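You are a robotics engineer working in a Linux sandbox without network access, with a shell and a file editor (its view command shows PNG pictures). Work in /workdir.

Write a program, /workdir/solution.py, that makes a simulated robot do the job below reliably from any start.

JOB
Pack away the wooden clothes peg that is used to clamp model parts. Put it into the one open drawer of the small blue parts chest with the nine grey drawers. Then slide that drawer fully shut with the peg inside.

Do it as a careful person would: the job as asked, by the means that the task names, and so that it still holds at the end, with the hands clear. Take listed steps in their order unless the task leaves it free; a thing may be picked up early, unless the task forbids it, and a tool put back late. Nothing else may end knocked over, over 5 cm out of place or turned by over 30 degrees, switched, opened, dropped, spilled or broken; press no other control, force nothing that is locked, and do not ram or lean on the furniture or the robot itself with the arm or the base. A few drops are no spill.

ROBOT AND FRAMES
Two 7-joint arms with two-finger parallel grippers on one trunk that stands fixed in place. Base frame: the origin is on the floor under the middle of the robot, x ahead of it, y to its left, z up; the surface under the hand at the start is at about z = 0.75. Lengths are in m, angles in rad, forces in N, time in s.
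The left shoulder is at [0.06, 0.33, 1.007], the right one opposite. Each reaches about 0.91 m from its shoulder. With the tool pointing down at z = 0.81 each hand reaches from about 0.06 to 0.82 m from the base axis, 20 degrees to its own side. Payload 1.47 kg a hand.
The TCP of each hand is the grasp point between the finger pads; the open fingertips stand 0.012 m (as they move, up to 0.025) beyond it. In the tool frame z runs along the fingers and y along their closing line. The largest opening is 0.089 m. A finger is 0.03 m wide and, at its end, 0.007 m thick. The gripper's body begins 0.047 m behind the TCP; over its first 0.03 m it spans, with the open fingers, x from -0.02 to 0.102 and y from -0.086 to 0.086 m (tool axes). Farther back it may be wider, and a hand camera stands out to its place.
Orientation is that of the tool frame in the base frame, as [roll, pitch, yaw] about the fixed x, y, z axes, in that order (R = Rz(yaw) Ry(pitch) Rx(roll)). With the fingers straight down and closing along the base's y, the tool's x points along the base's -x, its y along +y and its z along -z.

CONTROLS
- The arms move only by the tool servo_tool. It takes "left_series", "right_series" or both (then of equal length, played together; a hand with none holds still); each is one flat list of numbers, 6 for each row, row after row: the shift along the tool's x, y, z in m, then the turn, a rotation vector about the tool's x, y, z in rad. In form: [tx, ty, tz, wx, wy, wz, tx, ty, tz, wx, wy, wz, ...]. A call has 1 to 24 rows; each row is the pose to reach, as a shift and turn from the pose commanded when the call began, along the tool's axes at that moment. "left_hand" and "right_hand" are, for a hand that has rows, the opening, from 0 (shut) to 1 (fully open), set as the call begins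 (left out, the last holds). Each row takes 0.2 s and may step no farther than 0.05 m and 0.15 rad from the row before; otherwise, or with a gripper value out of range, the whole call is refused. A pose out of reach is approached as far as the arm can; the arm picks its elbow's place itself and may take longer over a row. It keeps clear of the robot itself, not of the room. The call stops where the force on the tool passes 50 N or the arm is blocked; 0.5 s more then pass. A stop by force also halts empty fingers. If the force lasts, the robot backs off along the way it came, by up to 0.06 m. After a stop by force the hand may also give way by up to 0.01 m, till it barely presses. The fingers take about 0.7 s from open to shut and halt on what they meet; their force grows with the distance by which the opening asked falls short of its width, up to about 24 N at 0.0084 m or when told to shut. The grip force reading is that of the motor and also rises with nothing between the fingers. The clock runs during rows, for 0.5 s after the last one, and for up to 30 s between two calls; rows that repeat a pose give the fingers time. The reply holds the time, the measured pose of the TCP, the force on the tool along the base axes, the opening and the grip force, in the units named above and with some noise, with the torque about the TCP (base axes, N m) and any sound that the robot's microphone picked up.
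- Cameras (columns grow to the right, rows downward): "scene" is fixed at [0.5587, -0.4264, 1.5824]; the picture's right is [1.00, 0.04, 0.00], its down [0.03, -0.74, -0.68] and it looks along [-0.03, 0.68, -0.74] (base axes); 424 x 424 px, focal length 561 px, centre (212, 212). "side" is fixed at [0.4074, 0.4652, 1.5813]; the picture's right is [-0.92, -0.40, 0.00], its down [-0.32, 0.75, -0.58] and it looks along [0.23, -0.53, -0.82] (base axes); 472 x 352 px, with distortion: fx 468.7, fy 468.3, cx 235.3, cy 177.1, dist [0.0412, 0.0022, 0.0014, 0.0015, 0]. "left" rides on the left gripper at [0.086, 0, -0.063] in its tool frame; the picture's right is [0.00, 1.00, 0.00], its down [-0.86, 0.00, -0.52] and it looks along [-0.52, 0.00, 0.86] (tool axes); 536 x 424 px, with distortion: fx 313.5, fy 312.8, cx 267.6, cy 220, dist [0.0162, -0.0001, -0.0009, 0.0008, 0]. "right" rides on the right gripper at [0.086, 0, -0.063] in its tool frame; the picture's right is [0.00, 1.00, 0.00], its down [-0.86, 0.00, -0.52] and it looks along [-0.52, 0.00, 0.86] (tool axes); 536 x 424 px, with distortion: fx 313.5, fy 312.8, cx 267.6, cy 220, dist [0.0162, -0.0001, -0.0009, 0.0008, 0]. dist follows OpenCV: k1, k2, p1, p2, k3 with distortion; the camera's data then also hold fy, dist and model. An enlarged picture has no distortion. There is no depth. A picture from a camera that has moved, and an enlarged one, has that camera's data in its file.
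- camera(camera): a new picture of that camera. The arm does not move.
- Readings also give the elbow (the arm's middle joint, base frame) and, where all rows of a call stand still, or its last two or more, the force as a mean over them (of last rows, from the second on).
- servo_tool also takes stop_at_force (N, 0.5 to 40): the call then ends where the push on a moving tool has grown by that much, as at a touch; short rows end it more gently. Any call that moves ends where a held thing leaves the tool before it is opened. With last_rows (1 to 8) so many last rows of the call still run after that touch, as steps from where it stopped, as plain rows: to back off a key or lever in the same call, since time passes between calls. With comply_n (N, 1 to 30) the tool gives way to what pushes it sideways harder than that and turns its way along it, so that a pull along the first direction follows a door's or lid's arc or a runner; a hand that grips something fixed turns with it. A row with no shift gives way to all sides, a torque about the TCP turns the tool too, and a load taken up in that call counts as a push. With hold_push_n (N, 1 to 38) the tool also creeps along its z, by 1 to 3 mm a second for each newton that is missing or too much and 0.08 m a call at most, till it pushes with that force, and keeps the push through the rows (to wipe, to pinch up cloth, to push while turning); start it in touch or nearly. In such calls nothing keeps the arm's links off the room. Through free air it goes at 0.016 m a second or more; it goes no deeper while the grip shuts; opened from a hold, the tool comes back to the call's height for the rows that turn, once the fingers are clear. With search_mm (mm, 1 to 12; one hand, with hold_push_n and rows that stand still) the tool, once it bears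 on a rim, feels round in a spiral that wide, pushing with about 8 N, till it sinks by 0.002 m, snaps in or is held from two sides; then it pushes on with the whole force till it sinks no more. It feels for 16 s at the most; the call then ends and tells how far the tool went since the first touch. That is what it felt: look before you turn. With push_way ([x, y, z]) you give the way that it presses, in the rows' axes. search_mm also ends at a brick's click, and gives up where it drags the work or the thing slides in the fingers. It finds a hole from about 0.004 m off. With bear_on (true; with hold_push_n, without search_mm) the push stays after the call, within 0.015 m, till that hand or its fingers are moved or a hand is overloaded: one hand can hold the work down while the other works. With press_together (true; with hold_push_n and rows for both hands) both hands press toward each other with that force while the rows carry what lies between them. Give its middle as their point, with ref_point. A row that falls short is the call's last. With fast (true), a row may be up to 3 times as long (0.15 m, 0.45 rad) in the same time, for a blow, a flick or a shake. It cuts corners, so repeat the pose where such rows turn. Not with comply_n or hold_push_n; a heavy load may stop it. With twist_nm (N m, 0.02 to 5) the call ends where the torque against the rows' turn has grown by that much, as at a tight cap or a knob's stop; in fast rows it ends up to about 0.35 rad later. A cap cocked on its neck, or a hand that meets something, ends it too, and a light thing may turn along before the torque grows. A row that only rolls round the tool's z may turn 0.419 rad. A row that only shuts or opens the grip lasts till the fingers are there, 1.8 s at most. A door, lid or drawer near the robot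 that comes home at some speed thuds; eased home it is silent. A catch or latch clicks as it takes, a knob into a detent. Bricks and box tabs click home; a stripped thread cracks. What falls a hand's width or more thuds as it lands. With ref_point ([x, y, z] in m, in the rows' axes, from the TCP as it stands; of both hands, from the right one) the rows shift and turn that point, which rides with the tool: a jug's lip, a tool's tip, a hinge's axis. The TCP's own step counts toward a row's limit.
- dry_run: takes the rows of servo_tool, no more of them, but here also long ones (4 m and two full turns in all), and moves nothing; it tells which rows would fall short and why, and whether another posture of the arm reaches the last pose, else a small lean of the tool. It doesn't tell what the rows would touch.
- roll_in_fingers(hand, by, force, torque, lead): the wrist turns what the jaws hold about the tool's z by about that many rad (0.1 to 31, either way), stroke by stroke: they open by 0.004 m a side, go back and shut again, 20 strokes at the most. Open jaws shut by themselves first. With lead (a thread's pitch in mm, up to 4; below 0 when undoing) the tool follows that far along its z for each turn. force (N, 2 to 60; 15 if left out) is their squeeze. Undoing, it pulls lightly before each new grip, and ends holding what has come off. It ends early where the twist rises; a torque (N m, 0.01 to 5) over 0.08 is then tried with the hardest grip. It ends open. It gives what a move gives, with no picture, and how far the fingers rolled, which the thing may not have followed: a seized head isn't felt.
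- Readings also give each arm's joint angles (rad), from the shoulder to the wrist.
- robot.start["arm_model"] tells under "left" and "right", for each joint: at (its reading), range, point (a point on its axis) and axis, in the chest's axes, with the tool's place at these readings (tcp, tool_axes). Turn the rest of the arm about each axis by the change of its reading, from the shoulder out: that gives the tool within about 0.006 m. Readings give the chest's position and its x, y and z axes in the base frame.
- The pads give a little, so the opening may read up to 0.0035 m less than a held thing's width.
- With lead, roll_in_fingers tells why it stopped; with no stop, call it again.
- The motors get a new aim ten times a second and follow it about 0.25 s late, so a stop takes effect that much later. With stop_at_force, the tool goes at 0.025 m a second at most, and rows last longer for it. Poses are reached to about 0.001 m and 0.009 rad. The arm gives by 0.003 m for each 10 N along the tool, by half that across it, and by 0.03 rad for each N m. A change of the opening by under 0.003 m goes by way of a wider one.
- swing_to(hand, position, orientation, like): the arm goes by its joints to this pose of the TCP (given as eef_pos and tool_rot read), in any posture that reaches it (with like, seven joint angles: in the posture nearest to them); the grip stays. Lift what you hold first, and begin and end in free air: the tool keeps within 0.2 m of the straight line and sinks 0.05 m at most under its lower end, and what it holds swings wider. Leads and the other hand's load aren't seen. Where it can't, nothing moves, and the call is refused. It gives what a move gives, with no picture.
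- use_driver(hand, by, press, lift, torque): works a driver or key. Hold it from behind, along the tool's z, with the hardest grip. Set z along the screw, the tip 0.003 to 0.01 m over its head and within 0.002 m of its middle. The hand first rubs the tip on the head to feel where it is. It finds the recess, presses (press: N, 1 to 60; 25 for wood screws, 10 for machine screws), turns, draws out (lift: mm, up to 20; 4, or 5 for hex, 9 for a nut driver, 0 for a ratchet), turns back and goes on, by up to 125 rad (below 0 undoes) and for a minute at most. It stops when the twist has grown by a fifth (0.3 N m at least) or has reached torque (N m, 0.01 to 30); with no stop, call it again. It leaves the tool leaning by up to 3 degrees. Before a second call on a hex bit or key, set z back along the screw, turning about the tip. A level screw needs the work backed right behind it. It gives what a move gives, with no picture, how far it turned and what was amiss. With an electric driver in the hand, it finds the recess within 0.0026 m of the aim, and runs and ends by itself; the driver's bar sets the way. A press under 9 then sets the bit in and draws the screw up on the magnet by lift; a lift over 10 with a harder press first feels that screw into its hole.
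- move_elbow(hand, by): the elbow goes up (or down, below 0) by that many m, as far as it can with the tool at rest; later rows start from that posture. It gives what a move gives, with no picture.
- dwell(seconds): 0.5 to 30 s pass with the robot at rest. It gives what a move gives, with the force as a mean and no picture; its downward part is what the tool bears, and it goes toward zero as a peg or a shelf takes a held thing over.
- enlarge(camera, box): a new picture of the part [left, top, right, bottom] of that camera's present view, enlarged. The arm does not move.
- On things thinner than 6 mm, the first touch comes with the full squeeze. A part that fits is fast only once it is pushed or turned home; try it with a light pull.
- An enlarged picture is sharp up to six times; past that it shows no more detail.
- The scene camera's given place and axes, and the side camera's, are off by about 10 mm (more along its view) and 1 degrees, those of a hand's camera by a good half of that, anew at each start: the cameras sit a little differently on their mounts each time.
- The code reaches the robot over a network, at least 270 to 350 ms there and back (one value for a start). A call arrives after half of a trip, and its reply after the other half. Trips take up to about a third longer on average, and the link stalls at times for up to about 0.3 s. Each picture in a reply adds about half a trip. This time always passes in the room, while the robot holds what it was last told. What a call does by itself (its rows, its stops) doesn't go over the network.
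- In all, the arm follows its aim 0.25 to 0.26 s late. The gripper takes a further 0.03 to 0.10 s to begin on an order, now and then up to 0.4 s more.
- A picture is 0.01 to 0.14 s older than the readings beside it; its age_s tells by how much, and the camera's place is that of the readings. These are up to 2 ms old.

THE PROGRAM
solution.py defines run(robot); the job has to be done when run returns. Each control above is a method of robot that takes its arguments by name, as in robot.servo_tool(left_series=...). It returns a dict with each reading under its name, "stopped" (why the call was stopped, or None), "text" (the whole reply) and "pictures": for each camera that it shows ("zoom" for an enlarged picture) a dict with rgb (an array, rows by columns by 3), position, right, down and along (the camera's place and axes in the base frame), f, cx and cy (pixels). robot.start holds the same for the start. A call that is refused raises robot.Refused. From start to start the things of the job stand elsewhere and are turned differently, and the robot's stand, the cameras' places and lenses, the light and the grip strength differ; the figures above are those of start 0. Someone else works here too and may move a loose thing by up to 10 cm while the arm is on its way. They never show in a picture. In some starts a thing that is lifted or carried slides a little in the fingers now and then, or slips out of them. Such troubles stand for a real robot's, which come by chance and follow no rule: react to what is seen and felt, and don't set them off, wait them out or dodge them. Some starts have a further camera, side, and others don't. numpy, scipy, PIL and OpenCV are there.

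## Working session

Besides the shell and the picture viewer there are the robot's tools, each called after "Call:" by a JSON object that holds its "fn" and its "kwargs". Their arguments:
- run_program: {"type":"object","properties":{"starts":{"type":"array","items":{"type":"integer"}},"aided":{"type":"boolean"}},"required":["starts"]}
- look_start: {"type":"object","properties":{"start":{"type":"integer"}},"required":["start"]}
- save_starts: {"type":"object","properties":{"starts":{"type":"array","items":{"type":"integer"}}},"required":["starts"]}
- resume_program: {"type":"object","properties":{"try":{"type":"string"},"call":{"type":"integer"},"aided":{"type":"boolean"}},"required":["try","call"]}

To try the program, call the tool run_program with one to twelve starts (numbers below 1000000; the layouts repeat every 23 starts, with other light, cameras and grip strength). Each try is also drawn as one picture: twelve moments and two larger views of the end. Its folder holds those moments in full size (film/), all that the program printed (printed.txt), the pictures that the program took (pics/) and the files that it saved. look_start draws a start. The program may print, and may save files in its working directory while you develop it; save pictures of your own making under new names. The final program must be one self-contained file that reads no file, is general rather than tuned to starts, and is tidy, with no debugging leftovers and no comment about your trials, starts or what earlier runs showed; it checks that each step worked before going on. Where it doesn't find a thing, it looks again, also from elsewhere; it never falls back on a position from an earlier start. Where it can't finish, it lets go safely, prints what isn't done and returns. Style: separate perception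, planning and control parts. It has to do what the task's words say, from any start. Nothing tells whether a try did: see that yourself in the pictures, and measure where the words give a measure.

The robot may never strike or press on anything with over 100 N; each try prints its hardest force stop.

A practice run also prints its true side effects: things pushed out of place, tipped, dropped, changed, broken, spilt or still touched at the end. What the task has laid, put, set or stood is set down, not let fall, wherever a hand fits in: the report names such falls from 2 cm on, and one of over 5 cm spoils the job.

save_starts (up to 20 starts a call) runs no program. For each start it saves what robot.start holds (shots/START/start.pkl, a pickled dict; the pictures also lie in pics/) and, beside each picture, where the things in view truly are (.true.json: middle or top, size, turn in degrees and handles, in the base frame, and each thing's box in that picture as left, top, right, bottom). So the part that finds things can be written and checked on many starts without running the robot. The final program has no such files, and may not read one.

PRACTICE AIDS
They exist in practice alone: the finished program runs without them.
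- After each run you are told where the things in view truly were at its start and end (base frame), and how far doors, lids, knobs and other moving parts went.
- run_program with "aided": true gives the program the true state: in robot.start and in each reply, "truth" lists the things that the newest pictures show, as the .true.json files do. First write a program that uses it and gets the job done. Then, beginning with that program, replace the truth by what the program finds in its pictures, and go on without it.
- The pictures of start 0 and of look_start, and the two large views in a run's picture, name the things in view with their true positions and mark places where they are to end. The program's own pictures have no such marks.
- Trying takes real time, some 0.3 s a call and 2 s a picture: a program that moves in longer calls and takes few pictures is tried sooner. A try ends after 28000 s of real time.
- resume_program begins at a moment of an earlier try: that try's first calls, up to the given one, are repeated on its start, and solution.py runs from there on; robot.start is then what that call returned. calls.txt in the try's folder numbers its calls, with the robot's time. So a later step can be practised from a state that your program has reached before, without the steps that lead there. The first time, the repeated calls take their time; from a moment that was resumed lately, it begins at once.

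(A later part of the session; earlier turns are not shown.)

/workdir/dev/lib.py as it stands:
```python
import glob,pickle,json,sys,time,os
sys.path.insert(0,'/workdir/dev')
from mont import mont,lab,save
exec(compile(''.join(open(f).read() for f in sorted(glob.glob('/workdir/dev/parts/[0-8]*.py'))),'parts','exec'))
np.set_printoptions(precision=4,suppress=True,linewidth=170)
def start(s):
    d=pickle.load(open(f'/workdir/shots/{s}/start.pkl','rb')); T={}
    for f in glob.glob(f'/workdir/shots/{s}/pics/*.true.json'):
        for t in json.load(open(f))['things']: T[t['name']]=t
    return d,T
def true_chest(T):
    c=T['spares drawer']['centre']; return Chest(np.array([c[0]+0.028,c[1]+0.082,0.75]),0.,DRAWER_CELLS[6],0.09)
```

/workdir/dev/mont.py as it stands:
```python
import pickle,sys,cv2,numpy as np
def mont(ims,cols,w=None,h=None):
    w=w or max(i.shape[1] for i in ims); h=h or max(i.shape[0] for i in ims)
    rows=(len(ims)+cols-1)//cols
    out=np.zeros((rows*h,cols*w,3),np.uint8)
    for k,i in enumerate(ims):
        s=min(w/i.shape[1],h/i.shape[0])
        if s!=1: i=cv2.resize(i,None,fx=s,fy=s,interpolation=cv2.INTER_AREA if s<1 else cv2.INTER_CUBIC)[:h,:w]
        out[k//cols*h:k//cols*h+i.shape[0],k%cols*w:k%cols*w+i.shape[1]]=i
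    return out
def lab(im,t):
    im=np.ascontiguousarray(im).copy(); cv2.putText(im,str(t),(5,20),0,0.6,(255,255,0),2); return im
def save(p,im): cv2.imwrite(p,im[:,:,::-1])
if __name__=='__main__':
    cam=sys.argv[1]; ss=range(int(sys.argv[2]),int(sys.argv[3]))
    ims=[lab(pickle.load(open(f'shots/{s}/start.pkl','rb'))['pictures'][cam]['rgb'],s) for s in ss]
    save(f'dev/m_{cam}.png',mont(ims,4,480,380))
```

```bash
        """The legs of a way from a pose in the open to a goal, each a list of poses."""
        _, corner, entry = self.way_out(goal, shape)
        return [[self.in_the_open(pose, shape) for pose in line(start, entry, 0.04)], [corner], [goal]]


# ---- Where to look from --------------------------------------------------------------

def camera_pose(eye, heading, dip, twist=0.0):
    """The hand's pose that puts its camera at the eye, looking along the heading and dip below level."""
    along = turn(Z, heading) @ turn(Y, dip) @ X
    rotation = turn(along, -twist) @ hand_rotation(heading, CAMERA_DIP - dip)
    return make_pose(eye - rotation @ CAMERA_PLACE, rotation)


def aimed_pose(target, distance, heading, dip, twist=0.0):
    return camera_pose(target - distance * turn(Z, heading) @ turn(Y, dip) @ X, heading, dip, twist)


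def survey_poses(chest, side):
    """Views of the chest's front that differ enough to tell the chest's place from the mount's error."""
    middle = place(chest.pose, [0, 0, CHEST_HEIGHT / 2])
    return [aimed_pose(middle, distance, bearing(side, middle) + side * swing, dip, side * twist)
            for distance, swing, dip, twist in
            ((0.46, 26, 48, 10), (0.36, 38, 32, 40), (0.31, 20, 15, 15), (0.38, 8, 35, -5))]


def drawer_view_poses(chest, side):
    """Views from above that show the drawer's inside and how far it stands out."""
    target = place(chest.pose, [-0.045, *chest.cell])
    return [aimed_pose(target, distance, chest.yaw + side * swing, dip)
            for distance, swing, dip in ((0.35, 8, 45), (0.31, 20, 40))]


def desk_view_pose(chest, target, side):
    """A view down on a spot of the desk, from between the robot's trunk and the chest's surroundings."""
    height = 0.23
    eye = np.array([max(target[0] - 0.11, 0.27), target[1], DESK_Z + height])
    eye -= chest.inward * max(relative(chest.pose, eye)[0] + 0.29, 0)
    dip = np.clip(np.degrees(np.arctan2(height, target[0] - eye[0])), 35, 80)
    return camera_pose(eye, side * 10, dip)


def stereo_poses(chest, target, side):
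    first = desk_view_pose(chest, target, side)
    return [shifted(first, shift) for shift in (0, 0.04 * side * Y, 0.01 * Z - 0.04 * X)]


def search_targets(chest):
    return [place(chest.pose, [x, y, 0]) for y in (-0.08, 0.08, -0.26) for x in (-0.3, -0.55, -0.08)]


# ---- Grasps, and the poses at the drawer ---------------------------------------------

STOW_LEAN, PUSH_LEAN = 30, 45  # leaning back keeps the wrist out from under the shelf
PEG_OPENING, KNOB_OPENING = 0.034, 0.030


@dataclass(frozen=True)
class Grasp:
    spot: np.ndarray  # where the lowest edge of the pads meets the desk
    heading: float
    lean: float
    opening: float
    span: float  # of the peg between the pads
    offset: float  # of the peg's middle ahead of the spot

    @property
    def fits_drawer(self):
        return self.lean == STOW_LEAN and self.offset == 0 and self.span == PEG_WIDTH

    def pose(self, height=0.0):
        return tip_pose(self.spot + height * Z, self.heading, self.lean, self.opening)

    def hover(self):
        return self.pose(0.014) @ make_pose(-0.025 * Z, np.eye(3))

    def load(self):
        """Points along the held peg in the tool frame; the closing pads have turned it square."""
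        way = X if self.span == PEG_WIDTH else Y
        points = self.offset * X + PEG_HEIGHT / 2 * Z + np.outer(np.linspace(-0.45, 0.45, 9), PEG_LENGTH * way)
        return relative(tip_pose(np.zeros(3), 0, self.lean, self.span), points)


def grasp_choices(peg, side):
    """Pinches across the peg, square or askew, and from end to end: (cost, grasp)."""
    foot = peg.centre * [1, 1, 0] + DESK_Z * Z
    pinches = [(90, 0.0, PEG_LENGTH, FULL_OPENING, 5.0)]
    for askew, ahead, play in itertools.product((0, -15, 15, -30, 30, -42, 42), (0, -0.014, 0.014, -0.027, 0.027),
                                                (PEG_OPENING - PEG_WIDTH, 0.011)):
        opening = (PEG_WIDTH + 0.04 * abs(np.sin(np.radians(askew)))) / np.cos(np.radians(askew)) + play
        pinches.append((askew, ahead, PEG_WIDTH, opening, (askew / 20) ** 2 + abs(ahead) / 0.02 + 0.005 / play))
    for (askew, ahead, span, opening, cost), flip, lean in itertools.product(pinches, (0, 180), (STOW_LEAN, 42, 15, 0)):
        along = turn(Z, peg.yaw + flip) @ X
        heading = (peg.yaw + flip + askew + 180) % 360 - 180
        grasp = Grasp(foot - ahead * along, heading, lean, opening, span, ahead)
        if side * (heading - bearing(side, foot)) > 0 and side * heading < 165:
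            yield cost + abs(heading) / 120 + (0 if grasp.fits_drawer else 3), grasp


def plan_grasps(room, peg, side):
    """The grasps that keep clear of the room, the best first."""
    rated = []
    for cost, grasp in grasp_choices(peg, side):
        gap = room.clearance([grasp.pose(), grasp.pose(0.014), grasp.hover()], hand_shape(grasp.opening))
        if gap > MARGIN:
            rated.append((cost + max(0.02 - gap, 0) / 0.007, grasp))
    for _, grasp in sorted(rated, key=lambda item: item[0]):
        if room.way_out(grasp.hover(), hand_shape(grasp.opening))[0] > MARGIN:
            yield grasp


def plan_set_down(room, grasp, side):
    """The same grasp at the freest spot before the chest, turned so that the peg is easy to take."""
    heading = room.chest.yaw + side * 10
    choices = [replace(grasp, spot=place(room.chest.pose, [x, y, 0]), heading=heading)
               for x in (-0.27, -0.35) for y in (-0.03, 0.03, -0.09)]
    return max(choices, key=lambda choice: room.clearance([choice.pose()], hand_shape(FULL_OPENING, grasp.load())))


def stow_pose(chest, height, inward=0.0):
    """The pose that holds the peg lengthwise at a height over the drawer's floor."""
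    return tip_pose(chest.drawer_floor() + height * Z + inward * chest.inward, chest.yaw, STOW_LEAN, PEG_WIDTH)


def push_pose(chest, pull):
    """The fingers on both sides of the knob, their tips on the front of a drawer that is this far out."""
    rotation = hand_rotation(chest.yaw, PUSH_LEAN)
    tips = place(chest.pose, [-pull, chest.cell[0], chest.cell[1] - 0.001])
    return make_pose(tips - rotation @ [-PAD_HALF_WIDTH, 0, finger_reach(KNOB_OPENING)], rotation)


def rest_pose(side):
    return make_pose([0.3, side * 0.42, DESK_Z + 0.3], hand_rotation(side * 30, 0))


E
cat > dev/parts/5_control.py <<'E'
# ======================================================================================
# Control
# ======================================================================================

class Setback(Exception):
    """A step didn't work, and may be tried again."""


class Arm:
    MAX_ROWS = 24

    def __init__(self, robot, name):
        self.robot, self.name = robot, name
        self.side = 1 if name == "left" else -1
        self.read(robot.start)

    def read(self, reply):
        rotation = Rotation.from_euler("xyz", reply[f"{self.name}_tool_rot"]).as_matrix()
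        self.pose = make_pose(reply[f"{self.name}_eef_pos"], rotation)
        self.width = reply[f"{self.name}_grip_width"]

    def servo(self, rows, opening=None, **options):
        """Play rows; why the call stopped, or None."""
        options[f"{self.name}_series"] = np.ravel(rows).tolist()
        if opening is not None:
            options[f"{self.name}_hand"] = float(np.clip(opening / FULL_OPENING, 0, 1))
        reply = self.robot.servo_tool(**options)
        self.read(reply)
        return reply["stopped"]

    def reaches(self, poses):
        picks = np.linspace(0, len(poses) - 1, min(len(poses), self.MAX_ROWS)).round().astype(int)
        rows = [difference(self.pose, poses[pick]) for pick in picks]
        return "short" not in self.robot.dry_run(**{f"{self.name}_series": np.ravel(rows).tolist()})["text"]

    def follow(self, legs, opening=None, step=0.04):
        """Move through lists of poses, pausing at the end of each so as not to cut the corner."""
        path, last = [], self.pose
        for leg in legs:
            if len(leg) > 1 or abs(difference(last, leg[0])).max() > 1e-4:
                for pose in leg:
                    path += line(last, pose, step)
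                    last = pose
                path.append(last)
        while path:
            path = line(self.pose, path[0], 1.1 * step) + path[1:]
            poses, path = path[:self.MAX_ROWS], path[self.MAX_ROWS:]
            stopped = self.servo([difference(self.pose, pose) for pose in poses], opening)
            if stopped:
                raise Setback(f"a move of the {self.name} arm stopped: {stopped}")

    def move(self, goal, step=0.02):
        self.follow([[goal]], step=step)

    def settle(self, goal):
        """Move to a pose nearby and correct what the move leaves over."""
        for _ in range(3):
            self.move(goal)
            miss = difference(self.pose, goal)
            if np.linalg.norm(miss[:3]) < 0.0012:
                break
        if np.linalg.norm(miss[:3]) > 0.004 or np.linalg.norm(miss[3:]) > 0.04:
            raise Setback(f"the {self.name} hand falls short of its goal")

    def creep(self, shift, step, force):
        """Shift the tool slowly till the push on it has grown by a force; whether it stopped early."""
        count = max(1, int(np.ceil(np.linalg.norm(shift) / step)))
        row = np.r_[shift @ self.pose[:3, :3] / count, np.zeros(3)]
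        for done in range(0, count, self.MAX_ROWS):
            if self.servo(np.outer(np.arange(min(count - done, self.MAX_ROWS)) + 1, row), stop_at_force=force):
                return True
        return False

    def set_opening(self, opening):
        self.servo(np.zeros((5, 6)), opening)

    def picture(self):
        return self.robot.camera(camera=self.name)["pictures"][self.name]


E
cat > dev/parts/6_job.py <<'E'
# ======================================================================================
# The job
# ======================================================================================

TOUCH, TRIES = 2.5, 10
SHUT_GAP, AJAR, LEAST_PULL = 0.002, 0.02, 0.082


class GiveUp(Exception):
    """This arm can't go on."""


class Worker:
    """Does the job with one arm and its camera."""

    def __init__(self, arm, chest, peg_hint):
        self.arm, self.chest, self.peg_hint = arm, chest, peg_hint
        self.mount = None
        self.clutter = np.empty((0, 3))
        self.grasp = None  # while the peg is in the hand
        self.full_pull = None
        self.peg_stowed = False

    # ---- Moving ----

    @property
    def room(self):
        return Room(self.chest, self.clutter)

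    def shape(self, opening=None):
        return hand_shape(opening or self.arm.width, self.grasp.load() if self.grasp else ())

    def withdraw(self):
        _, corner, end = self.room.way_out(self.arm.pose, self.shape())
        if np.linalg.norm(end[:3, 3] - self.arm.pose[:3, 3]) > 0.005:
            self.arm.follow([[corner], [end]], step=0.02)

    def travel(self, goal, opening=None):
        """Go to a pose by way of the open; the fingers change only there. False if out of reach."""
        self.withdraw()
        legs = self.room.way_in(self.arm.pose, goal, self.shape(opening))
        if not self.arm.reaches(sum(legs, [])):
            return False
        self.arm.follow(legs, opening, step=0.025 if self.grasp else 0.04)
        return True

    def carry(self, goal):
        """Take the peg to a pose, straight if that is clear, and make sure that it is still held."""
        path = line(self.arm.pose, goal)
        if self.room.clearance(path, self.shape()) > 0.015 and self.arm.reaches(path):
            self.arm.move(goal, step=0.025)
        elif not self.travel(goal):
            raise Setback("the arm can't carry the peg there")
        if not self.holds_peg():
            raise Setback("the peg slipped out of the fingers")

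    def holds_peg(self):
        return self.grasp is not None and abs(self.arm.width - self.grasp.span) < 0.006

    # ---- Looking ----

    def look(self):
        return View(self.arm.picture(), np.zeros(6) if self.mount is None else self.mount)

    def look_from(self, poses):
        """A view from each of the poses that the arm reaches, taken when it is asked for."""
        opening = None if self.grasp else FULL_OPENING
        for pose in poses:
            if self.travel(self.room.in_the_open(pose, self.shape(opening)), opening):
                yield self.look()

    def survey_chest(self):
        """Measure the chest, find its open drawer and calibrate the camera."""
        for _ in range(2):
            views = list(self.look_from(survey_poses(self.chest, self.arm.side)))
            fit = len(views) >= 3 and fit_chest(views, self.chest)
            if fit:
                self.chest, self.mount = fit
                return
            self.chest = replace(spot_chest(views) or self.chest, cell=self.chest.cell, pull=self.chest.pull)
        raise GiveUp("the chest can't be measured")

    def inspect_drawer(self):
        """Measure the chest and its drawer anew; the view that showed them."""
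        for _ in range(2):
            for view in self.look_from(drawer_view_poses(self.chest, self.arm.side)):
                fit = fit_chest([view], self.chest, self.mount)
                if fit:
                    self.chest = fit[0]
                    return view
            self.survey_chest()
        raise GiveUp("the drawer can't be seen")

    def sees_peg_in_drawer(self):
        views = self.look_from(drawer_view_poses(self.chest, self.arm.side)[1:])
        first = self.inspect_drawer()
        return any(peg_shows_in_drawer(view, self.chest) for view in itertools.chain([first], views))

    def examine_peg(self, rough):
        """Map what stands around a likely peg; the peg if two of the views agree on it, else None."""
        views = list(self.look_from(stereo_poses(self.chest, rough.centre, self.arm.side)))
        if len(views) < 2:
            return None
        self.clutter = clutter_columns(map_clutter(views), self.chest)
        bars = [bar for bar in spot_bars(views[0], self.chest) if bar.distance(rough) < 0.13]
        for bar in sorted(bars, key=rough.distance):
            pegs = [peg for peg in (measure_peg(view, bar) for view in views) if peg]
            for one, other in itertools.combinations(pegs, 2):
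                if one.distance(other) < 0.003:
                    return Peg((one.centre + other.centre) / 2, (one.yaw + other.yaw) / 2)
        return None

    def likely_pegs(self):
        """Where the peg may be: first where it was last, then whatever views across the desk show."""
        targets = search_targets(self.chest)
        if self.peg_hint:
            yield self.peg_hint
            targets.sort(key=lambda target: np.linalg.norm(target - self.peg_hint.centre))
        for view in self.look_from([desk_view_pose(self.chest, target, self.arm.side) for target in targets]):
            yield from spot_pegs(view, self.chest)[:2]

    def find_peg(self):
        for rough in self.likely_pegs():
            peg = self.examine_peg(rough)
            if peg:
                self.peg_hint = peg
                return peg
        raise GiveUp("the peg isn't to be seen")

    # ---- The peg ----

    def approach(self, peg):
        """Bring the open fingers over the peg in the best grasp that the arm reaches; None if none."""
        self.withdraw()
        room = self.room
        for grasp in itertools.islice(plan_grasps(room, peg, self.arm.side), 40):
            legs = room.way_in(self.arm.pose, grasp.hover(), hand_shape(grasp.opening))
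            if self.arm.reaches(sum(legs, []) + [grasp.pose(-0.003)]):
                self.arm.follow(legs, grasp.opening)
                return grasp
        return None

    def touch_down(self, grasp, opening):
        """Lower the pads from the hover onto the desk; whether they got there."""
        self.arm.settle(replace(grasp, opening=opening).pose(0.014))
        touched = self.arm.creep(-0.02 * Z, 0.001, TOUCH)
        return touched and self.arm.pose[2, 3] < replace(grasp, opening=opening).pose(0.005)[2, 3]

    def pick(self, peg, grasp):
        seen = measure_peg(self.look(), peg)
        if (seen is None or seen.distance(peg) > 0.008) and self.trusts_close_look:
            self.trusts_close_look = False
            raise Setback("the peg doesn't show where it was")
        self.trusts_close_look = True
        if self.touch_down(grasp, grasp.opening):
            growth = finger_reach(grasp.span) - finger_reach(grasp.opening)
            self.arm.move(shifted(self.arm.pose, (0.001 + growth * np.cos(np.radians(grasp.lean))) * Z))
            self.arm.set_opening(0.0)
            self.grasp = grasp
            if not self.holds_peg():
                self.arm.set_opening(grasp.opening)
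                self.grasp = None
        self.arm.move(grasp.hover(), step=0.01)
        if not self.holds_peg():
            raise Setback("the fingers didn't get the peg")

    trusts_close_look = True

    def put_on_desk(self):
        down = plan_set_down(self.room, self.grasp, self.arm.side)
        self.carry(down.hover())
        self.touch_down(down, down.span)
        growth = finger_reach(down.opening) - finger_reach(down.span)
        self.arm.set_opening(down.opening)
        self.grasp = None
        self.peg_hint = Peg(down.spot + PEG_HEIGHT / 2 * Z, down.heading)
        self.arm.move(down.hover(), step=0.01)

    def put_in_drawer(self):
        """Set the peg down on the drawer's floor. It stays in the hand if it doesn't get there."""
        above = CHEST_HEIGHT + 0.013 - relative(self.chest.pose, self.chest.drawer_floor())[2]
        self.carry(self.room.in_the_open(stow_pose(self.chest, above), self.shape()))
        fit = fit_chest([self.look()], self.chest, self.mount)
        if not fit or np.linalg.norm(fit[0].drawer_floor() - self.chest.drawer_floor()) > 0.004:
            self.inspect_drawer()
        for inward in (0.0, -0.007, 0.007):
            self.carry(stow_pose(self.chest, above, inward))
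            self.arm.settle(stow_pose(self.chest, above - 0.004, inward))
            if not self.arm.creep((0.012 - above) * Z, 0.002, TOUCH):
                self.arm.creep(-0.012 * Z, 0.001, TOUCH)
            if self.arm.pose[2, 3] < stow_pose(self.chest, 0.012)[2, 3] or not self.holds_peg():
                self.arm.set_opening(PEG_WIDTH + 0.010)
                self.grasp = None
            self.arm.move(stow_pose(self.chest, above, inward), step=0.01)
            if self.grasp is None:
                return
        raise Setback("the peg doesn't go down into the drawer")

    def let_go(self):
        """Set down what is held, and take the hand into the open."""
        if self.holds_peg():
            try:
                self.put_on_desk()
            except Setback as setback:
                print(f"While setting the peg down, {setback}.")
        if self.grasp and not self.holds_peg():
            self.grasp = None
            self.peg_hint = Peg(self.arm.pose[:3, 3] * [1, 1, 0] + (DESK_Z + PEG_HEIGHT / 2) * Z, 0.0)
        self.withdraw()

    # ---- The drawer ----

    def slide_drawer(self, pull):
        """Push the drawer in, or draw it out by its knob, to this pull; the view that measured it after."""
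        inward, start = self.chest.inward, self.chest.pull
        ready = push_pose(self.chest, start + 0.03)
        if not self.travel(ready, KNOB_OPENING):
            raise GiveUp("the drawer is out of reach")
        self.arm.settle(push_pose(self.chest, start + 0.004))
        if pull > start:
            self.arm.set_opening(2 * KNOB_RADIUS - 0.006)
            self.arm.creep((start - pull) * inward, 0.003, 2 * TOUCH)
            self.arm.set_opening(KNOB_OPENING)
        elif pull > 0:
            self.arm.creep((start + 0.004 - pull) * inward, 0.004, 3.0)
        else:
            self.arm.creep(max(start - 0.008, 0.001) * inward, 0.004, 3.0)
            self.arm.creep(0.017 * inward, 0.001, 2.0)
        self.arm.move(shifted(self.arm.pose, -0.03 * inward), step=0.01)
        self.chest = replace(self.chest, pull=max(pull, relative(self.chest.pose, push_pose(self.chest, 0)[:3, 3])[0]
                                                  - relative(self.chest.pose, self.arm.pose[:3, 3])[0] - 0.03))
        return self.inspect_drawer()

    def shut_drawer(self):
        for _ in range(3):
            self.slide_drawer(0.0)
            if self.chest.pull <= SHUT_GAP:
                return
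        raise GiveUp(f"the drawer stays {self.chest.pull * 1000:.0f} mm open")

    # ---- All of it ----

    def advance(self):
        """Take the peg a step on: into the drawer if it can be, else to where it is easier to take."""
        peg = self.find_peg()
        grasp = self.approach(peg)
        if grasp is None:
            if self.chest.pull < LEAST_PULL or relative(self.chest.pose, peg.centre)[0] < -0.15:
                raise GiveUp("no grasp of the peg is free and in reach")
            self.slide_drawer(AJAR)
        elif self.chest.pull < LEAST_PULL and grasp.fits_drawer and relative(self.chest.pose, peg.centre)[0] < -0.2:
            self.slide_drawer(self.full_pull)
        else:
            self.pick(peg, grasp)
            if grasp.fits_drawer and self.chest.pull >= LEAST_PULL:
                self.near_drawer = True
                self.put_in_drawer()
            else:
                self.put_on_desk()

    near_drawer = False

    def work(self):
        self.survey_chest()
        self.full_pull = self.chest.pull
        if not self.arm.reaches([stow_pose(self.chest, 0.06), stow_pose(self.chest, -0.003), push_pose(self.chest, -0.005)]):
            raise GiveUp("the drawer is out of reach")
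        for _ in range(TRIES):
            try:
                if self.near_drawer and self.sees_peg_in_drawer():
                    self.peg_stowed = True
                    self.shut_drawer()
                    return
                self.near_drawer = False
                self.advance()
            except Setback as setback:
                print(f"Trying again: {setback}.")
                self.let_go()
        raise GiveUp("the tries are used up")


def locate_chest(robot, arms):
    """The chest's rough place, from the first pictures or from others; None if it doesn't show."""
    chest = spot_chest([View(robot.start["pictures"][arm.name]) for arm in arms])
    for heading, arm in itertools.product((0, 25), arms):
        if chest is None:
            arm.move(camera_pose(np.array([0.3, arm.side * 0.17, DESK_Z + 0.35]), arm.side * heading, 38), step=0.04)
            chest = spot_chest([View(arm.picture())])
    return chest


def run(robot):
    arms = [Arm(robot, "left"), Arm(robot, "right")]
    chest = locate_chest(robot, arms)
    if chest is None:
        print("Not done: the chest isn't to be seen, so the peg isn't packed and the drawer isn't shut.")
        return
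    pegs = [peg for arm in arms for peg in spot_pegs(View(robot.start["pictures"][arm.name]), chest)[:1]]
    peg = pegs[0] if pegs else None
    if peg and peg.axis[0] * peg.axis[1] < 0:
        arms.reverse()
    for arm, other in (arms, arms[::-1]):
        other.move(rest_pose(other.side), step=0.04)
        worker = Worker(arm, chest, peg)
        try:
            worker.work()
            print("Done: the peg lies in the drawer and the drawer is shut.")
            return
        except (GiveUp, Setback, robot.Refused) as reason:
            print(f"The {arm.name} arm can't finish: {reason}.")
            worker.let_go()
            chest, peg = worker.chest, worker.peg_hint
    print("Not done: " + ("" if worker.peg_stowed else "the peg isn't in the drawer, and ") + "the drawer isn't shut.")
E
cat > dev/trace.py <<'E'


# ---- development trace ----
import time as _time
_run=run
_LOG=[]
def _fmt(v):
    if isinstance(v,Peg): return 'Peg(%s,%.0f)'%(np.round(v.centre[:2],4).tolist(),v.yaw)
    if isinstance(v,Grasp): return 'Grasp(h%.0f l%.0f o%.3f s%.3f off%.3f)'%(v.heading,v.lean,v.opening,v.span,v.offset)
    if isinstance(v,(bool,float,int,np.bool_,type(None))): return str(v)
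    return ''
class _R:
    def __init__(s,r): s.r=r; s.start=r.start; s.Refused=r.Refused; s.n=0; s.last=r.start; s.truth={}
    def __getattr__(s,k):
        def f(**a):
            s.n+=1; o=getattr(s.r,k)(**a)
            if 'clock' in o and k!='camera': s.last=o
            if k=='dry_run' and 'short' in o['text']: _LOG.append('     #%d dry: %s'%(s.n,o['text'][o['text'].find('('):][:90]))
            if o.get('stopped') and 'as much as was asked' not in o['stopped']: _LOG.append('     #%d stop: %s'%(s.n,o['stopped'][:90]))
            if o.get('heard'): _LOG.append('     #%d heard: %s'%(s.n,o['heard']))
            if k=='camera':
                t={t['name']:t for t in o.get('truth',[])}.get('clothes peg'); h=a['camera']
                x=''
                if t:
                    P=make_pose(s.last[h+'_eef_pos'],Rotation.from_euler('xyz',s.last[h+'_tool_rot']).as_matrix())
                    x='true peg %s %s tilt %s'%(t['centre'],t['yaw'],t['tilt'])
                    if s.last[h+'_grip_width']<0.02: x+=' in tool %s'%relative(P,t['centre']).round(4).tolist()
                _LOG.append('     #%d pic %s'%(s.n,x))
            return o
        return f
def _wrap(name):
    f=getattr(Worker,name)
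    def g(self,*a,**k):
        r=self.arm.robot; n=r.n; t=_time.process_time(); out='EXC'
        try:
            v=f(self,*a,**k); out=_fmt(v); return v
        except Exception as e:
            out='EXC '+str(e); raise
        finally:
            h=self.arm.name
            _LOG.append('%s(%s) #%d-%d t=%.0f cpu=%.1f -> %s | %s tcp %s w %.4f chest %s %.1f pull %.4f J7 %.2f elbow %s'%(name,','.join(_fmt(x) for x in a),n,r.n,r.last['clock'],_time.process_time()-t,out,h,self.arm.pose[:3,3].round(4).tolist(),self.arm.width,self.chest.origin.round(4).tolist(),self.chest.yaw,self.chest.pull,r.last[h+'_joint angles'][6],r.last[h+'_elbow']))
            if name=='examine_peg': np.save('clutter_%d.npy'%n,self.clutter.astype(np.float32))
            if name=='survey_chest' and self.mount is not None: np.save('mount_%s.npy'%h,self.mount)
            open('trace.txt','w').write('\n'.join(_LOG)+'\n')
    setattr(Worker,name,g)
for _n in ('survey_chest','inspect_drawer','sees_peg_in_drawer','examine_peg','approach','touch_down','pick','put_on_desk','put_in_drawer','slide_drawer','let_go','carry'): _wrap(_n)
def run(robot):
    _run(_R(robot))
E
cat > dev/build.sh <<'E'
#!/bin/bash
cd /workdir; cat dev/parts/[0-8]*.py "$@" > solution.py; python3 -c "import ast;ast.parse(open('solution.py').read())"; wc -l solution.py
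E
chmod +x dev/build.sh; dev/build.sh dev/trace.py
cat > dev/t.py <<'E'
from lib import *
for s in (0,1,4,9,17,21,10,18):
    d,T=start(s); tc=true_chest(T); p=T['clothes peg']; peg=Peg(np.array(p['centre']),p['yaw'])
    room=Room(tc,np.empty((0,3)))
    for side in (1,-1):
        t=time.time(); G=list(itertools.islice(plan_grasps(room,peg,side),3))
        print(s,side,len(list(grasp_choices(peg,side))),[(round(g.heading),g.lean,g.offset,round(float(g.opening),3)) for g in G],round(time.time()-t,1))
E
python3 dev/t.py
```

```text
1140 solution.py
0 1 284 [(97, 0, 0, 0.045), (97, 0, -0.014, 0.045), (97, 0, 0, 0.034)] 2.2
0 -1 288 [(-68, 30, 0, 0.034), (-68, 30, 0, 0.023), (-53, 30, 0, 0.045)] 1.2
1 1 324 [(-28, 30, 0, 0.034), (-28, 30, 0, 0.023), (-13, 30, 0, 0.045)] 1.0
1 -1 284 [(-28, 30, 0, 0.034), (-28, 30, 0, 0.023), (-13, 30, 0, 0.045)] 0.9
4 1 288 [(51, 30, 0, 0.045), (51, 30, 0, 0.034), (36, 30, 0, 0.059)] 1.5
4 -1 324 [(24, 30, 0, 0.063), (24, 30, 0, 0.074), (24, 42, 0, 0.074)] 2.0
9 1 288 [(58, 30, 0, 0.034), (58, 30, 0, 0.023), (43, 30, 0, 0.045)] 0.7
9 -1 324 [(-92, 30, 0, 0.059), (-92, 30, 0, 0.048), (-107, 0, 0, 0.045)] 1.4
17 1 284 [(46, 30, 0, 0.023), (46, 30, 0, 0.034), (31, 30, 0, 0.034)] 2.0
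17 -1 364 [(31, 30, 0, 0.034), (31, 30, 0, 0.045), (16, 30, 0, 0.059)] 2.8
21 1 284 [(-14, 30, 0, 0.074), (-14, 30, 0, 0.063), (-14, 42, 0, 0.074)] 1.8
21 -1 284 [(-56, 30, 0, 0.034), (-56, 30, 0, 0.023), (-41, 30, 0, 0.045)] 1.0
10 1 288 [(61, 30, 0, 0.034), (61, 30, 0, 0.023), (46, 30, 0, 0.045)] 0.8
10 -1 444 [(61, 30, 0, 0.034), (61, 30, 0, 0.023), (46, 30, 0, 0.045)] 1.5
18 1 288 [(63, 30, 0, 0.034), (63, 30, 0, 0.023), (48, 30, 0, 0.045)] 1.0
18 -1 324 [(-117, 30, 0, 0.034), (-117, 30, 0, 0.023), (-102, 30, 0, 0.045)] 1.3
```

Call:
{"fn": "run_program", "kwargs": {"starts": [22,0], "aided": true}}

```text
start 22: the program ran to its end; ended at 105 s after 59 calls; force stops 0; side effects: none; picture: runs/010_start22/film.png
truly, at the start (base frame, m): clothes peg middle [0.359, 0.043, 0.755], turned -8.0 degrees; spares drawer middle [0.771, 0.013, 0.873], slid to 0.09 (shut 0.0, open 0.09); model altar middle [0.565, -0.21, 0.766], turned -118.0 degrees; model barrel middle [0.528, -0.312, 0.77], turned -90.0 degrees; spray can middle [0.766, 0.209, 1.299], turned -102.0 degrees
truly, at the end (base frame, m): clothes peg middle [0.877, 0.01, 0.868], turned 0.0 degrees; spares drawer middle [0.861, 0.013, 0.873], slid to -0.0 (shut 0.0, open 0.09); kitchen roll middle [0.786, 0.068, 1.325], turned -80.0 degrees; spray can middle [0.766, 0.209, 1.299], turned -102.0 degrees; kitchen roll middle [0.787, -0.064, 1.325], turned -77.0 degrees; planks drawer middle [0.861, 0.095, 0.873], slid to 0.0 (shut 0.0, open 0.09); mixing ball tin middle [0.832, 0.095, 0.819], turned -90.0 degrees; shields drawer middle [0.861, 0.177, 0.873], slid to 0.0 (shut 0.0, open 0.09); bottle cap middle [0.813, -0.097, 0.814], turned -74.0 degrees; spare caps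 drawer middle [0.861, 0.013, 0.821], slid to 0.0 (shut 0.0, open 0.09); mixing balls drawer middle [0.861, 0.095, 0.821], slid to 0.0 (shut 0.0, open 0.09); cork rock middle [0.83, 0.174, 0.819], turned -102.0 degrees; bottle cap middle [0.873, -0.096, 0.854], turned -82.0 degrees; small parts chest middle [0.866, 0.095, 0.83], turned -90.0 degrees; model tower middle [0.655, -0.195, 0.788], turned -90.0 degrees; bottle cap middle [0.813, -0.144, 0.814], turned -71.0 degrees
truly, parts that move: spares drawer slides from 0 (shut) to 90 (open) mm: 90 at the start, -0 to 90 on the way, -0 at the end; planks drawer slides from 0 (shut) to 90 (open) mm: 0 at the start, 0 to 0 on the way, 0 at the end; shields drawer slides from 0 (shut) to 90 (open) mm: 0 at the start, 0 to 0 on the way, 0 at the end; mixing balls drawer slides from 0 (shut) to 90 (open) mm: 0 at the start, 0 to 0 on the way, 0 at the end; spare caps drawer slides from 0 (shut) to 90 (open) mm: 0 at the start, 0 to 0 on the way, 0 at the end; cork rocks drawer slides from 0 (shut) to 90 (open) mm: 0 at the start, 0 to 0 on the way, 0 at the end; large bases drawer slides from 0 (shut) to 90 (open) mm: 0 at the start, 0 to 0 on the way, 0 at the end; small bases drawer slides from 0 (shut) to 90 (open) mm: 0 at the start, 0 to 0 on the way, 0 at the end
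Done: the peg lies in the drawer and the drawer is shut.

start 0: the program ran to its end; ended at 193 s after 142 calls; force stops 0; side effects: none; picture: runs/010_start0/film.png
truly, at the start (base frame, m): clothes peg middle [0.646, 0.148, 0.755], turned -68.0 degrees; spares drawer middle [0.771, 0.063, 0.873], slid to 0.09 (shut 0.0, open 0.09); model altar middle [0.565, -0.16, 0.766], turned -118.0 degrees; model barrel middle [0.528, -0.262, 0.77], turned -90.0 degrees; model tower middle [0.655, -0.145, 0.788], turned -90.0 degrees
truly, at the end (base frame, m): clothes peg middle [0.849, 0.063, 0.868], turned 180.0 degrees; spares drawer middle [0.861, 0.063, 0.873], slid to -0.0 (shut 0.0, open 0.09); kitchen roll middle [0.787, -0.014, 1.325], turned -77.0 degrees; kitchen roll middle [0.786, 0.118, 1.325], turned -80.0 degrees; spray can middle [0.766, 0.259, 1.299], turned -102.0 degrees; spare bottle cap middle [0.83, 0.067, 0.825], turned -108.0 degrees; planks drawer middle [0.861, 0.145, 0.873], slid to 0.0 (shut 0.0, open 0.09); palette lid middle [0.35, -0.6, 0.756], turned -90.0 degrees; bottle cap middle [0.813, -0.046, 0.814], turned -74.0 degrees; model tower middle [0.655, -0.145, 0.788], turned -90.0 degrees; bottle cap middle [0.545, -0.515, 0.808], turned -82.0 degrees; bottle cap middle [0.873, -0.046, 0.854], turned -82.0 degrees; mixing ball tin middle [0.832, 0.145, 0.819], turned -90.0 degrees; spare caps drawer middle [0.861, 0.063, 0.821], slid to 0.0 (shut 0.0, open 0.09); bottle cap middle [0.813, -0.094, 0.814], turned -71.0 degrees; shields drawer middle [0.861, 0.227, 0.873], slid to 0.0 (shut 0.0, open 0.09)
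truly, parts that move: spares drawer slides from 0 (shut) to 90 (open) mm: 90 at the start, -0 to 90 on the way, -0 at the end; planks drawer slides from 0 (shut) to 90 (open) mm: 0 at the start, 0 to 0 on the way, 0 at the end; shields drawer slides from 0 (shut) to 90 (open) mm: 0 at the start, 0 to 0 on the way, 0 at the end; mixing balls drawer slides from 0 (shut) to 90 (open) mm: 0 at the start, 0 to 0 on the way, 0 at the end; spare caps drawer slides from 0 (shut) to 90 (open) mm: 0 at the start, 0 to 0 on the way, 0 at the end; cork rocks drawer slides from 0 (shut) to 90 (open) mm: 0 at the start, 0 to 0 on the way, 0 at the end; large bases drawer slides from 0 (shut) to 90 (open) mm: 0 at the start, 0 to 0 on the way, 0 at the end; square bases drawer slides from 0 (shut) to 90 (open) mm: 0 at the start, 0 to 0 on the way, 0 at the end
The right arm can't finish: no grasp of the peg is free and in reach.
Trying again: a move of the left arm stopped: stopped in row 7 (left hand): the held thing left the tool; the commanded pose is now the measured one.
Done: the peg lies in the drawer and the drawer is shut.
```

```bash
cd /workdir; cut -c1-230 runs/010_start22/trace.txt; echo; uniq -f1 runs/010_start0/trace.txt | cut -c1-230 | awk '/dry/{n++; if(n>8) next} {print}'
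```

```text
     #4 pic true peg [0.359, 0.043, 0.755] -8.0 tilt 0
     #7 pic true peg [0.359, 0.043, 0.755] -8.0 tilt 0
     #10 pic true peg [0.359, 0.043, 0.755] -8.0 tilt 0
     #13 pic true peg [0.359, 0.043, 0.755] -8.0 tilt 0
survey_chest() #1-13 t=21 cpu=3.1 -> None | right tcp [0.6042, 0.0178, 1.0235] w 0.0886 chest [0.8015, 0.0961, 0.7495] -0.1 pull 0.0905 J7 -2.96 elbow [0.1562, -0.2399, 1.274]
     #17 pic true peg [0.359, 0.043, 0.755] -8.0 tilt 0
     #20 pic true peg [0.359, 0.043, 0.755] -8.0 tilt 0
     #23 pic true peg [0.359, 0.043, 0.755] -8.0 tilt 0
examine_peg(Peg([0.3567, 0.0403],171)) #14-23 t=32 cpu=2.8 -> Peg([0.3595, 0.0446],171) | right tcp [0.3006, 0.0284, 0.9131] w 0.0886 chest [0.8015, 0.0961, 0.7495] -0.1 pull 0.0905 J7 -2.15 elbow [0.0909, -0.287, 1.3]
approach(Peg([0.3595, 0.0446],171)) #23-25 t=39 cpu=0.9 -> Grasp(h-9 l30 o0.034 s0.012 off0.000) | right tcp [0.3494, 0.0481, 0.8151] w 0.0341 chest [0.8015, 0.0961, 0.7495] -0.1 pull 0.0905 J7 -1.19 elbow [0.1105, -0.2275, 1.2805
     #26 pic true peg [0.359, 0.043, 0.755] -8.0 tilt 0
touch_down(Grasp(h-9 l30 o0.034 s0.012 off0.000),0.034) #26-29 t=46 cpu=0.0 -> True | right tcp [0.3602, 0.0437, 0.779] w 0.0341 chest [0.8015, 0.0961, 0.7495] -0.1 pull 0.0905 J7 -1.08 elbow [0.1217, -0.2068, 1.2678]
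pick(Peg([0.3595, 0.0446],171),Grasp(h-9 l30 o0.034 s0.012 off0.000)) #25-32 t=52 cpu=0.1 -> None | right tcp [0.3491, 0.0463, 0.814] w 0.0120 chest [0.8015, 0.0961, 0.7495] -0.1 pull 0.0905 J7 -1.18 elbow [0.1104, -0.2269, 1.2827
carry() #32-34 t=56 cpu=0.1 -> None | right tcp [0.6296, 0.0144, 0.9526] w 0.0120 chest [0.8015, 0.0961, 0.7495] -0.1 pull 0.0905 J7 -2.24 elbow [0.1891, -0.2272, 1.2531]
     #35 pic true peg [0.629, 0.014, 0.928] 0.0 tilt 1 in tool [0.0128, -0.0006, 0.021]
carry() #35-37 t=59 cpu=0.0 -> None | right tcp [0.761, 0.0125, 0.9516] w 0.0120 chest [0.8015, 0.0961, 0.7495] -0.1 pull 0.0905 J7 -2.48 elbow [0.2794, -0.2034, 1.1631]
put_in_drawer() #32-44 t=76 cpu=0.5 -> None | right tcp [0.7594, 0.0137, 0.9522] w 0.0225 chest [0.8015, 0.0961, 0.7495] -0.1 pull 0.0905 J7 -2.47 elbow [0.2796, -0.2028, 1.1657]
     #48 pic true peg [0.757, 0.015, 0.868] 0.0 tilt 0
inspect_drawer() #44-48 t=81 cpu=0.7 ->  | right tcp [0.6121, 0.0347, 1.0861] w 0.0888 chest [0.8018, 0.0965, 0.7492] -0.0 pull 0.0900 J7 -2.34 elbow [0.2265, -0.2076, 1.2248]
sees_peg_in_drawer() #44-48 t=81 cpu=0.7 -> True | right tcp [0.6121, 0.0347, 1.0861] w 0.0888 chest [0.8018, 0.0965, 0.7492] -0.0 pull 0.0900 J7 -2.34 elbow [0.2265, -0.2076, 1.2248]
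     #59 pic true peg [0.877, 0.01, 0.868] 0.0 tilt 0
inspect_drawer() #55-59 t=104 cpu=0.6 ->  | right tcp [0.6094, 0.0361, 1.0881] w 0.0887 chest [0.8015, 0.0958, 0.7497] 0.1 pull 0.0000 J7 -2.33 elbow [0.2257, -0.2102, 1.2255]
slide_drawer(0.0) #48-59 t=104 cpu=0.7 ->  | right tcp [0.6094, 0.0361, 1.0881] w 0.0887 chest [0.8015, 0.0958, 0.7497] 0.1 pull 0.0000 J7 -2.33 elbow [0.2257, -0.2102, 1.2255]

     #2 dry: (row 8: the arm is stretched; short by 0.015 m and 0.017 rad; no clear posture reaches the
     #5 pic true peg [0.646, 0.148, 0.755] -68.0 tilt 0
survey_chest() #1-11 t=18 cpu=2.8 -> None | right tcp [0.6091, 0.0512, 1.0372] w 0.0887 chest [0.799, 0.1447, 0.7499] 0.1 pull 0.0900 J7 -2.88 elbow [0.1846, -0.2453, 1.2619]
     #15 pic true peg [0.646, 0.148, 0.755] -68.0 tilt 0
examine_peg(Peg([0.6418, 0.1374],111)) #12-21 t=29 cpu=3.5 -> Peg([0.6449, 0.1484],112) | right tcp [0.5522, 0.1257, 0.9254] w 0.0887 chest [0.799, 0.1447, 0.7499] 0.1 pull 0.0900 J7 -2.22 elbow [0.2424, -0.1691, 1.1729]
     #22 dry: (row 5: the arm is stretched; short by 0.003 m and 0.035 rad; no clear posture reaches the
     #23 dry: (row 5: the arm is stretched; short by 0.005 m and 0.052 rad; no clear posture reaches the
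     #24 dry: (row 6: the arm is stretched; short by 0.005 m and 0.052 rad; no clear posture reaches the
     #25 dry: (row 6: the arm is stretched; short by 0.008 m and 0.087 rad; no clear posture reaches the
     #26 dry: (row 6: the arm is stretched; short by 0.008 m and 0.14 rad; no clear posture reaches the 
     #27 dry: (row 5: the arm is stretched; short by 0.004 m and 0.052 rad; no clear posture reaches the
     #28 dry: (row 6: the arm is stretched; short by 0.004 m and 0.035 rad; no clear posture reaches the
approach(Peg([0.6449, 0.1484],112)) #21-61 t=29 cpu=5.0 -> None | right tcp [0.5522, 0.1257, 0.9254] w 0.0887 chest [0.799, 0.1447, 0.7499] 0.1 pull 0.0900 J7 -2.22 elbow [0.2424, -0.1691, 1.1729]
let_go() #61-61 t=29 cpu=0.0 -> None | right tcp [0.5522, 0.1257, 0.9254] w 0.0887 chest [0.799, 0.1447, 0.7499] 0.1 pull 0.0900 J7 -2.22 elbow [0.2424, -0.1691, 1.1729]
     #65 pic true peg [0.646, 0.148, 0.755] -68.0 tilt 0
survey_chest() #62-74 t=69 cpu=1.7 -> None | left tcp [0.5934, 0.1639, 1.0253] w 0.0888 chest [0.8004, 0.145, 0.7495] -0.2 pull 0.0900 J7 -2.83 elbow [0.1093, 0.3157, 1.3011]
     #78 pic true peg [0.646, 0.148, 0.755] -68.0 tilt 0
examine_peg(Peg([0.6449, 0.1484],112)) #75-84 t=79 cpu=2.6 -> Peg([0.6451, 0.1483],111) | left tcp [0.5548, 0.1641, 0.9262] w 0.0888 chest [0.8004, 0.145, 0.7495] -0.2 pull 0.0900 J7 -2.80 elbow [0.1554, 0.2526, 1.2767]
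approach(Peg([0.6451, 0.1483],111)) #84-86 t=88 cpu=1.3 -> Grasp(h96 l0 o0.045 s0.012 off0.000) | left tcp [0.6463, 0.1496, 0.8103] w 0.0444 chest [0.8004, 0.145, 0.7495] -0.2 pull 0.0900 J7 -1.53 elbow [0.2424, 0.17, 1.1794]
     #87 pic true peg [0.646, 0.148, 0.755] -68.0 tilt 0
touch_down(Grasp(h96 l0 o0.045 s0.012 off0.000),0.045141281862165906) #87-91 t=97 cpu=0.0 -> True | left tcp [0.6455, 0.1478, 0.7737] w 0.0444 chest [0.8004, 0.145, 0.7495] -0.2 pull 0.0900 J7 -1.55 elbow [0.2512, 0.1654, 1.1645]
pick(Peg([0.6451, 0.1483],111),Grasp(h96 l0 o0.045 s0.012 off0.000)) #86-94 t=102 cpu=0.1 -> None | left tcp [0.6443, 0.1482, 0.8123] w 0.0126 chest [0.8004, 0.145, 0.7495] -0.2 pull 0.0900 J7 -1.51 elbow [0.2402, 0.1696, 1.1837]
     #96 stop: stopped in row 7 (left hand): the held thing left the tool; the commanded pose is now the 
carry() #94-96 t=105 cpu=0.1 -> EXC a move of the left arm stopped: stopped in row 7 (left hand): the held thing left the tool; the commanded pose is now the measured one | left tcp [0.6135, 0.1376, 0.8131] w 0.0001 chest [0.8004,
let_go() #96-97 t=107 cpu=0.0 -> None | left tcp [0.6037, 0.1371, 0.874] w 0.0001 chest [0.8004, 0.145, 0.7495] -0.2 pull 0.0900 J7 -1.82 elbow [0.1991, 0.1894, 1.2313]
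     #100 pic true peg [0.64, 0.152, 0.755] -86.0 tilt 0
examine_peg(Peg([0.6135, 0.1376],0)) #97-106 t=115 cpu=2.8 -> Peg([0.6393, 0.1525],93) | left tcp [0.5426, 0.1478, 0.9202] w 0.0887 chest [0.8004, 0.145, 0.7495] -0.2 pull 0.0900 J7 -2.78 elbow [0.1651, 0.2472, 1.2744]
approach(Peg([0.6393, 0.1525],93)) #106-108 t=124 cpu=1.1 -> Grasp(h78 l30 o0.034 s0.012 off0.000) | left tcp [0.6344, 0.1448, 0.8147] w 0.0342 chest [0.8004, 0.145, 0.7495] -0.2 pull 0.0900 J7 -1.39 elbow [0.2179, 0.1277, 1.1603]
     #109 pic true peg [0.64, 0.152, 0.755] -86.0 tilt 0
touch_down(Grasp(h78 l30 o0.034 s0.012 off0.000),0.034141281862165904) #109-112 t=132 cpu=0.0 -> True | left tcp [0.6399, 0.1556, 0.7788] w 0.0342 chest [0.8004, 0.145, 0.7495] -0.2 pull 0.0900 J7 -1.40 elbow [0.2282, 0.1239, 1.13
pick(Peg([0.6393, 0.1525],93),Grasp(h78 l30 o0.034 s0.012 off0.000)) #108-115 t=137 cpu=0.1 -> None | left tcp [0.6361, 0.1419, 0.8147] w 0.0123 chest [0.8004, 0.145, 0.7495] -0.2 pull 0.0900 J7 -1.39 elbow [0.2215, 0.127, 1.1568]
carry() #115-118 t=145 cpu=0.1 -> None | left tcp [0.6291, 0.0625, 0.9527] w 0.0123 chest [0.8004, 0.145, 0.7495] -0.2 pull 0.0900 J7 -2.51 elbow [0.1515, 0.2297, 1.2722]
     #119 pic true peg [0.629, 0.063, 0.928] 179.0 tilt 1 in tool [0.0127, 0.0006, 0.0212]
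carry() #119-121 t=149 cpu=0.0 -> None | left tcp [0.757, 0.0641, 0.9515] w 0.0123 chest [0.8004, 0.145, 0.7495] -0.2 pull 0.0900 J7 -2.77 elbow [0.2461, 0.1963, 1.2022]
put_in_drawer() #115-127 t=164 cpu=0.7 -> None | left tcp [0.7578, 0.0639, 0.9518] w 0.0223 chest [0.8004, 0.145, 0.7495] -0.2 pull 0.0900 J7 -2.77 elbow [0.2408, 0.2005, 1.1997]
     #131 pic true peg [0.759, 0.063, 0.868] 180.0 tilt 0
inspect_drawer() #127-131 t=169 cpu=0.7 ->  | left tcp [0.6068, 0.0413, 1.0879] w 0.0890 chest [0.8007, 0.1455, 0.7493] -0.1 pull 0.0895 J7 -2.56 elbow [0.1693, 0.2225, 1.2626]
sees_peg_in_drawer() #127-131 t=169 cpu=0.7 -> True | left tcp [0.6068, 0.0413, 1.0879] w 0.0890 chest [0.8007, 0.1455, 0.7493] -0.1 pull 0.0895 J7 -2.56 elbow [0.1693, 0.2225, 1.2626]
     #137 heard: thud
     #142 pic true peg [0.849, 0.063, 0.868] 180.0 tilt 0
inspect_drawer() #138-142 t=192 cpu=0.7 ->  | left tcp [0.6075, 0.0429, 1.087] w 0.0889 chest [0.8006, 0.1454, 0.7492] -0.1 pull -0.0005 J7 -2.53 elbow [0.1726, 0.2296, 1.2639]
slide_drawer(0.0) #131-142 t=192 cpu=0.8 ->  | left tcp [0.6075, 0.0429, 1.087] w 0.0889 chest [0.8006, 0.1454, 0.7492] -0.1 pull -0.0005 J7 -2.53 elbow [0.1726, 0.2296, 1.2639]
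```

```bash
cd /workdir; sed -n 48,60p runs/010_start22/calls.txt; ls runs/010_start22/film; grep -h "creep\|end x" runs/007_start{2,5,6,8}/printed.txt | tail -24 | cut -c1-150; cat > dev/t.py <<'E'
from lib import *
d,T=start(0)
for h in ('left','right'):
    m=d['arm_model'][h]; P=np.array(m['point']); print(P, m['range'], m['tcp']); print(np.linalg.norm(P[3]-P[1]),np.linalg.norm(P[5]-P[3]),np.linalg.norm(P[5]-m['tcp']))
E
python3 dev/t.py
```

```text
48 81.3 s camera
49 82.5 s dry_run
50 85.6 s servo_tool
51 87.1 s servo_tool
52 88.4 s servo_tool
53 93.5 s servo_tool
54 97.0 s servo_tool
55 99.0 s servo_tool
56 101.3 s servo_tool
57 101.7 s dry_run
58 104.1 s servo_tool
59 104.5 s camera
00_0s.png
01_15s.png
02_21s.png
03_36s.png
04_42s.png
05_56s.png
06_62s.png
07_74s.png
08_79s.png
09_94s.png
10_99s.png
11_105s.png
[[0.06   0.33   0.    ]
 [0.06   0.33   0.    ]
 [0.0092 0.4638 0.2557]
 [0.0466 0.4347 0.2783]
 [0.3038 0.2105 0.361 ]
 [0.3038 0.2105 0.361 ]
 [0.3585 0.1576 0.264 ]] [[-3.05433, 3.05433], [-2.02458, 2.05949], [-3.05433, 3.05433], [-0.05236, 3.15905], [-3.05433, 3.05433], [-1.65806, 3.10669], [-3.05433, 3.05433]] [0.3585, 0.1576, 0.1142]
0.2976449898788824 0.3510794354558523 0.258264864044647
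[[ 0.06   -0.33    0.    ]
 [ 0.06   -0.33    0.    ]
 [ 0.0041 -0.4059  0.2774]
 [ 0.0438 -0.3756  0.2937]
 [ 0.3149 -0.1641  0.3649]
 [ 0.3149 -0.1641  0.3649]
 [ 0.3739 -0.1163  0.2679]] [[-3.05433, 3.05433], [-2.02458, 2.05949], [-3.05433, 3.05433], [-0.05236, 3.15905], [-3.05433, 3.05433], [-1.65806, 3.10669], [-3.05433, 3.05433]] [0.3739, -0.1163, 0.1181]
0.29766002418867066 0.3511365831126116 0.25821711794534463
```

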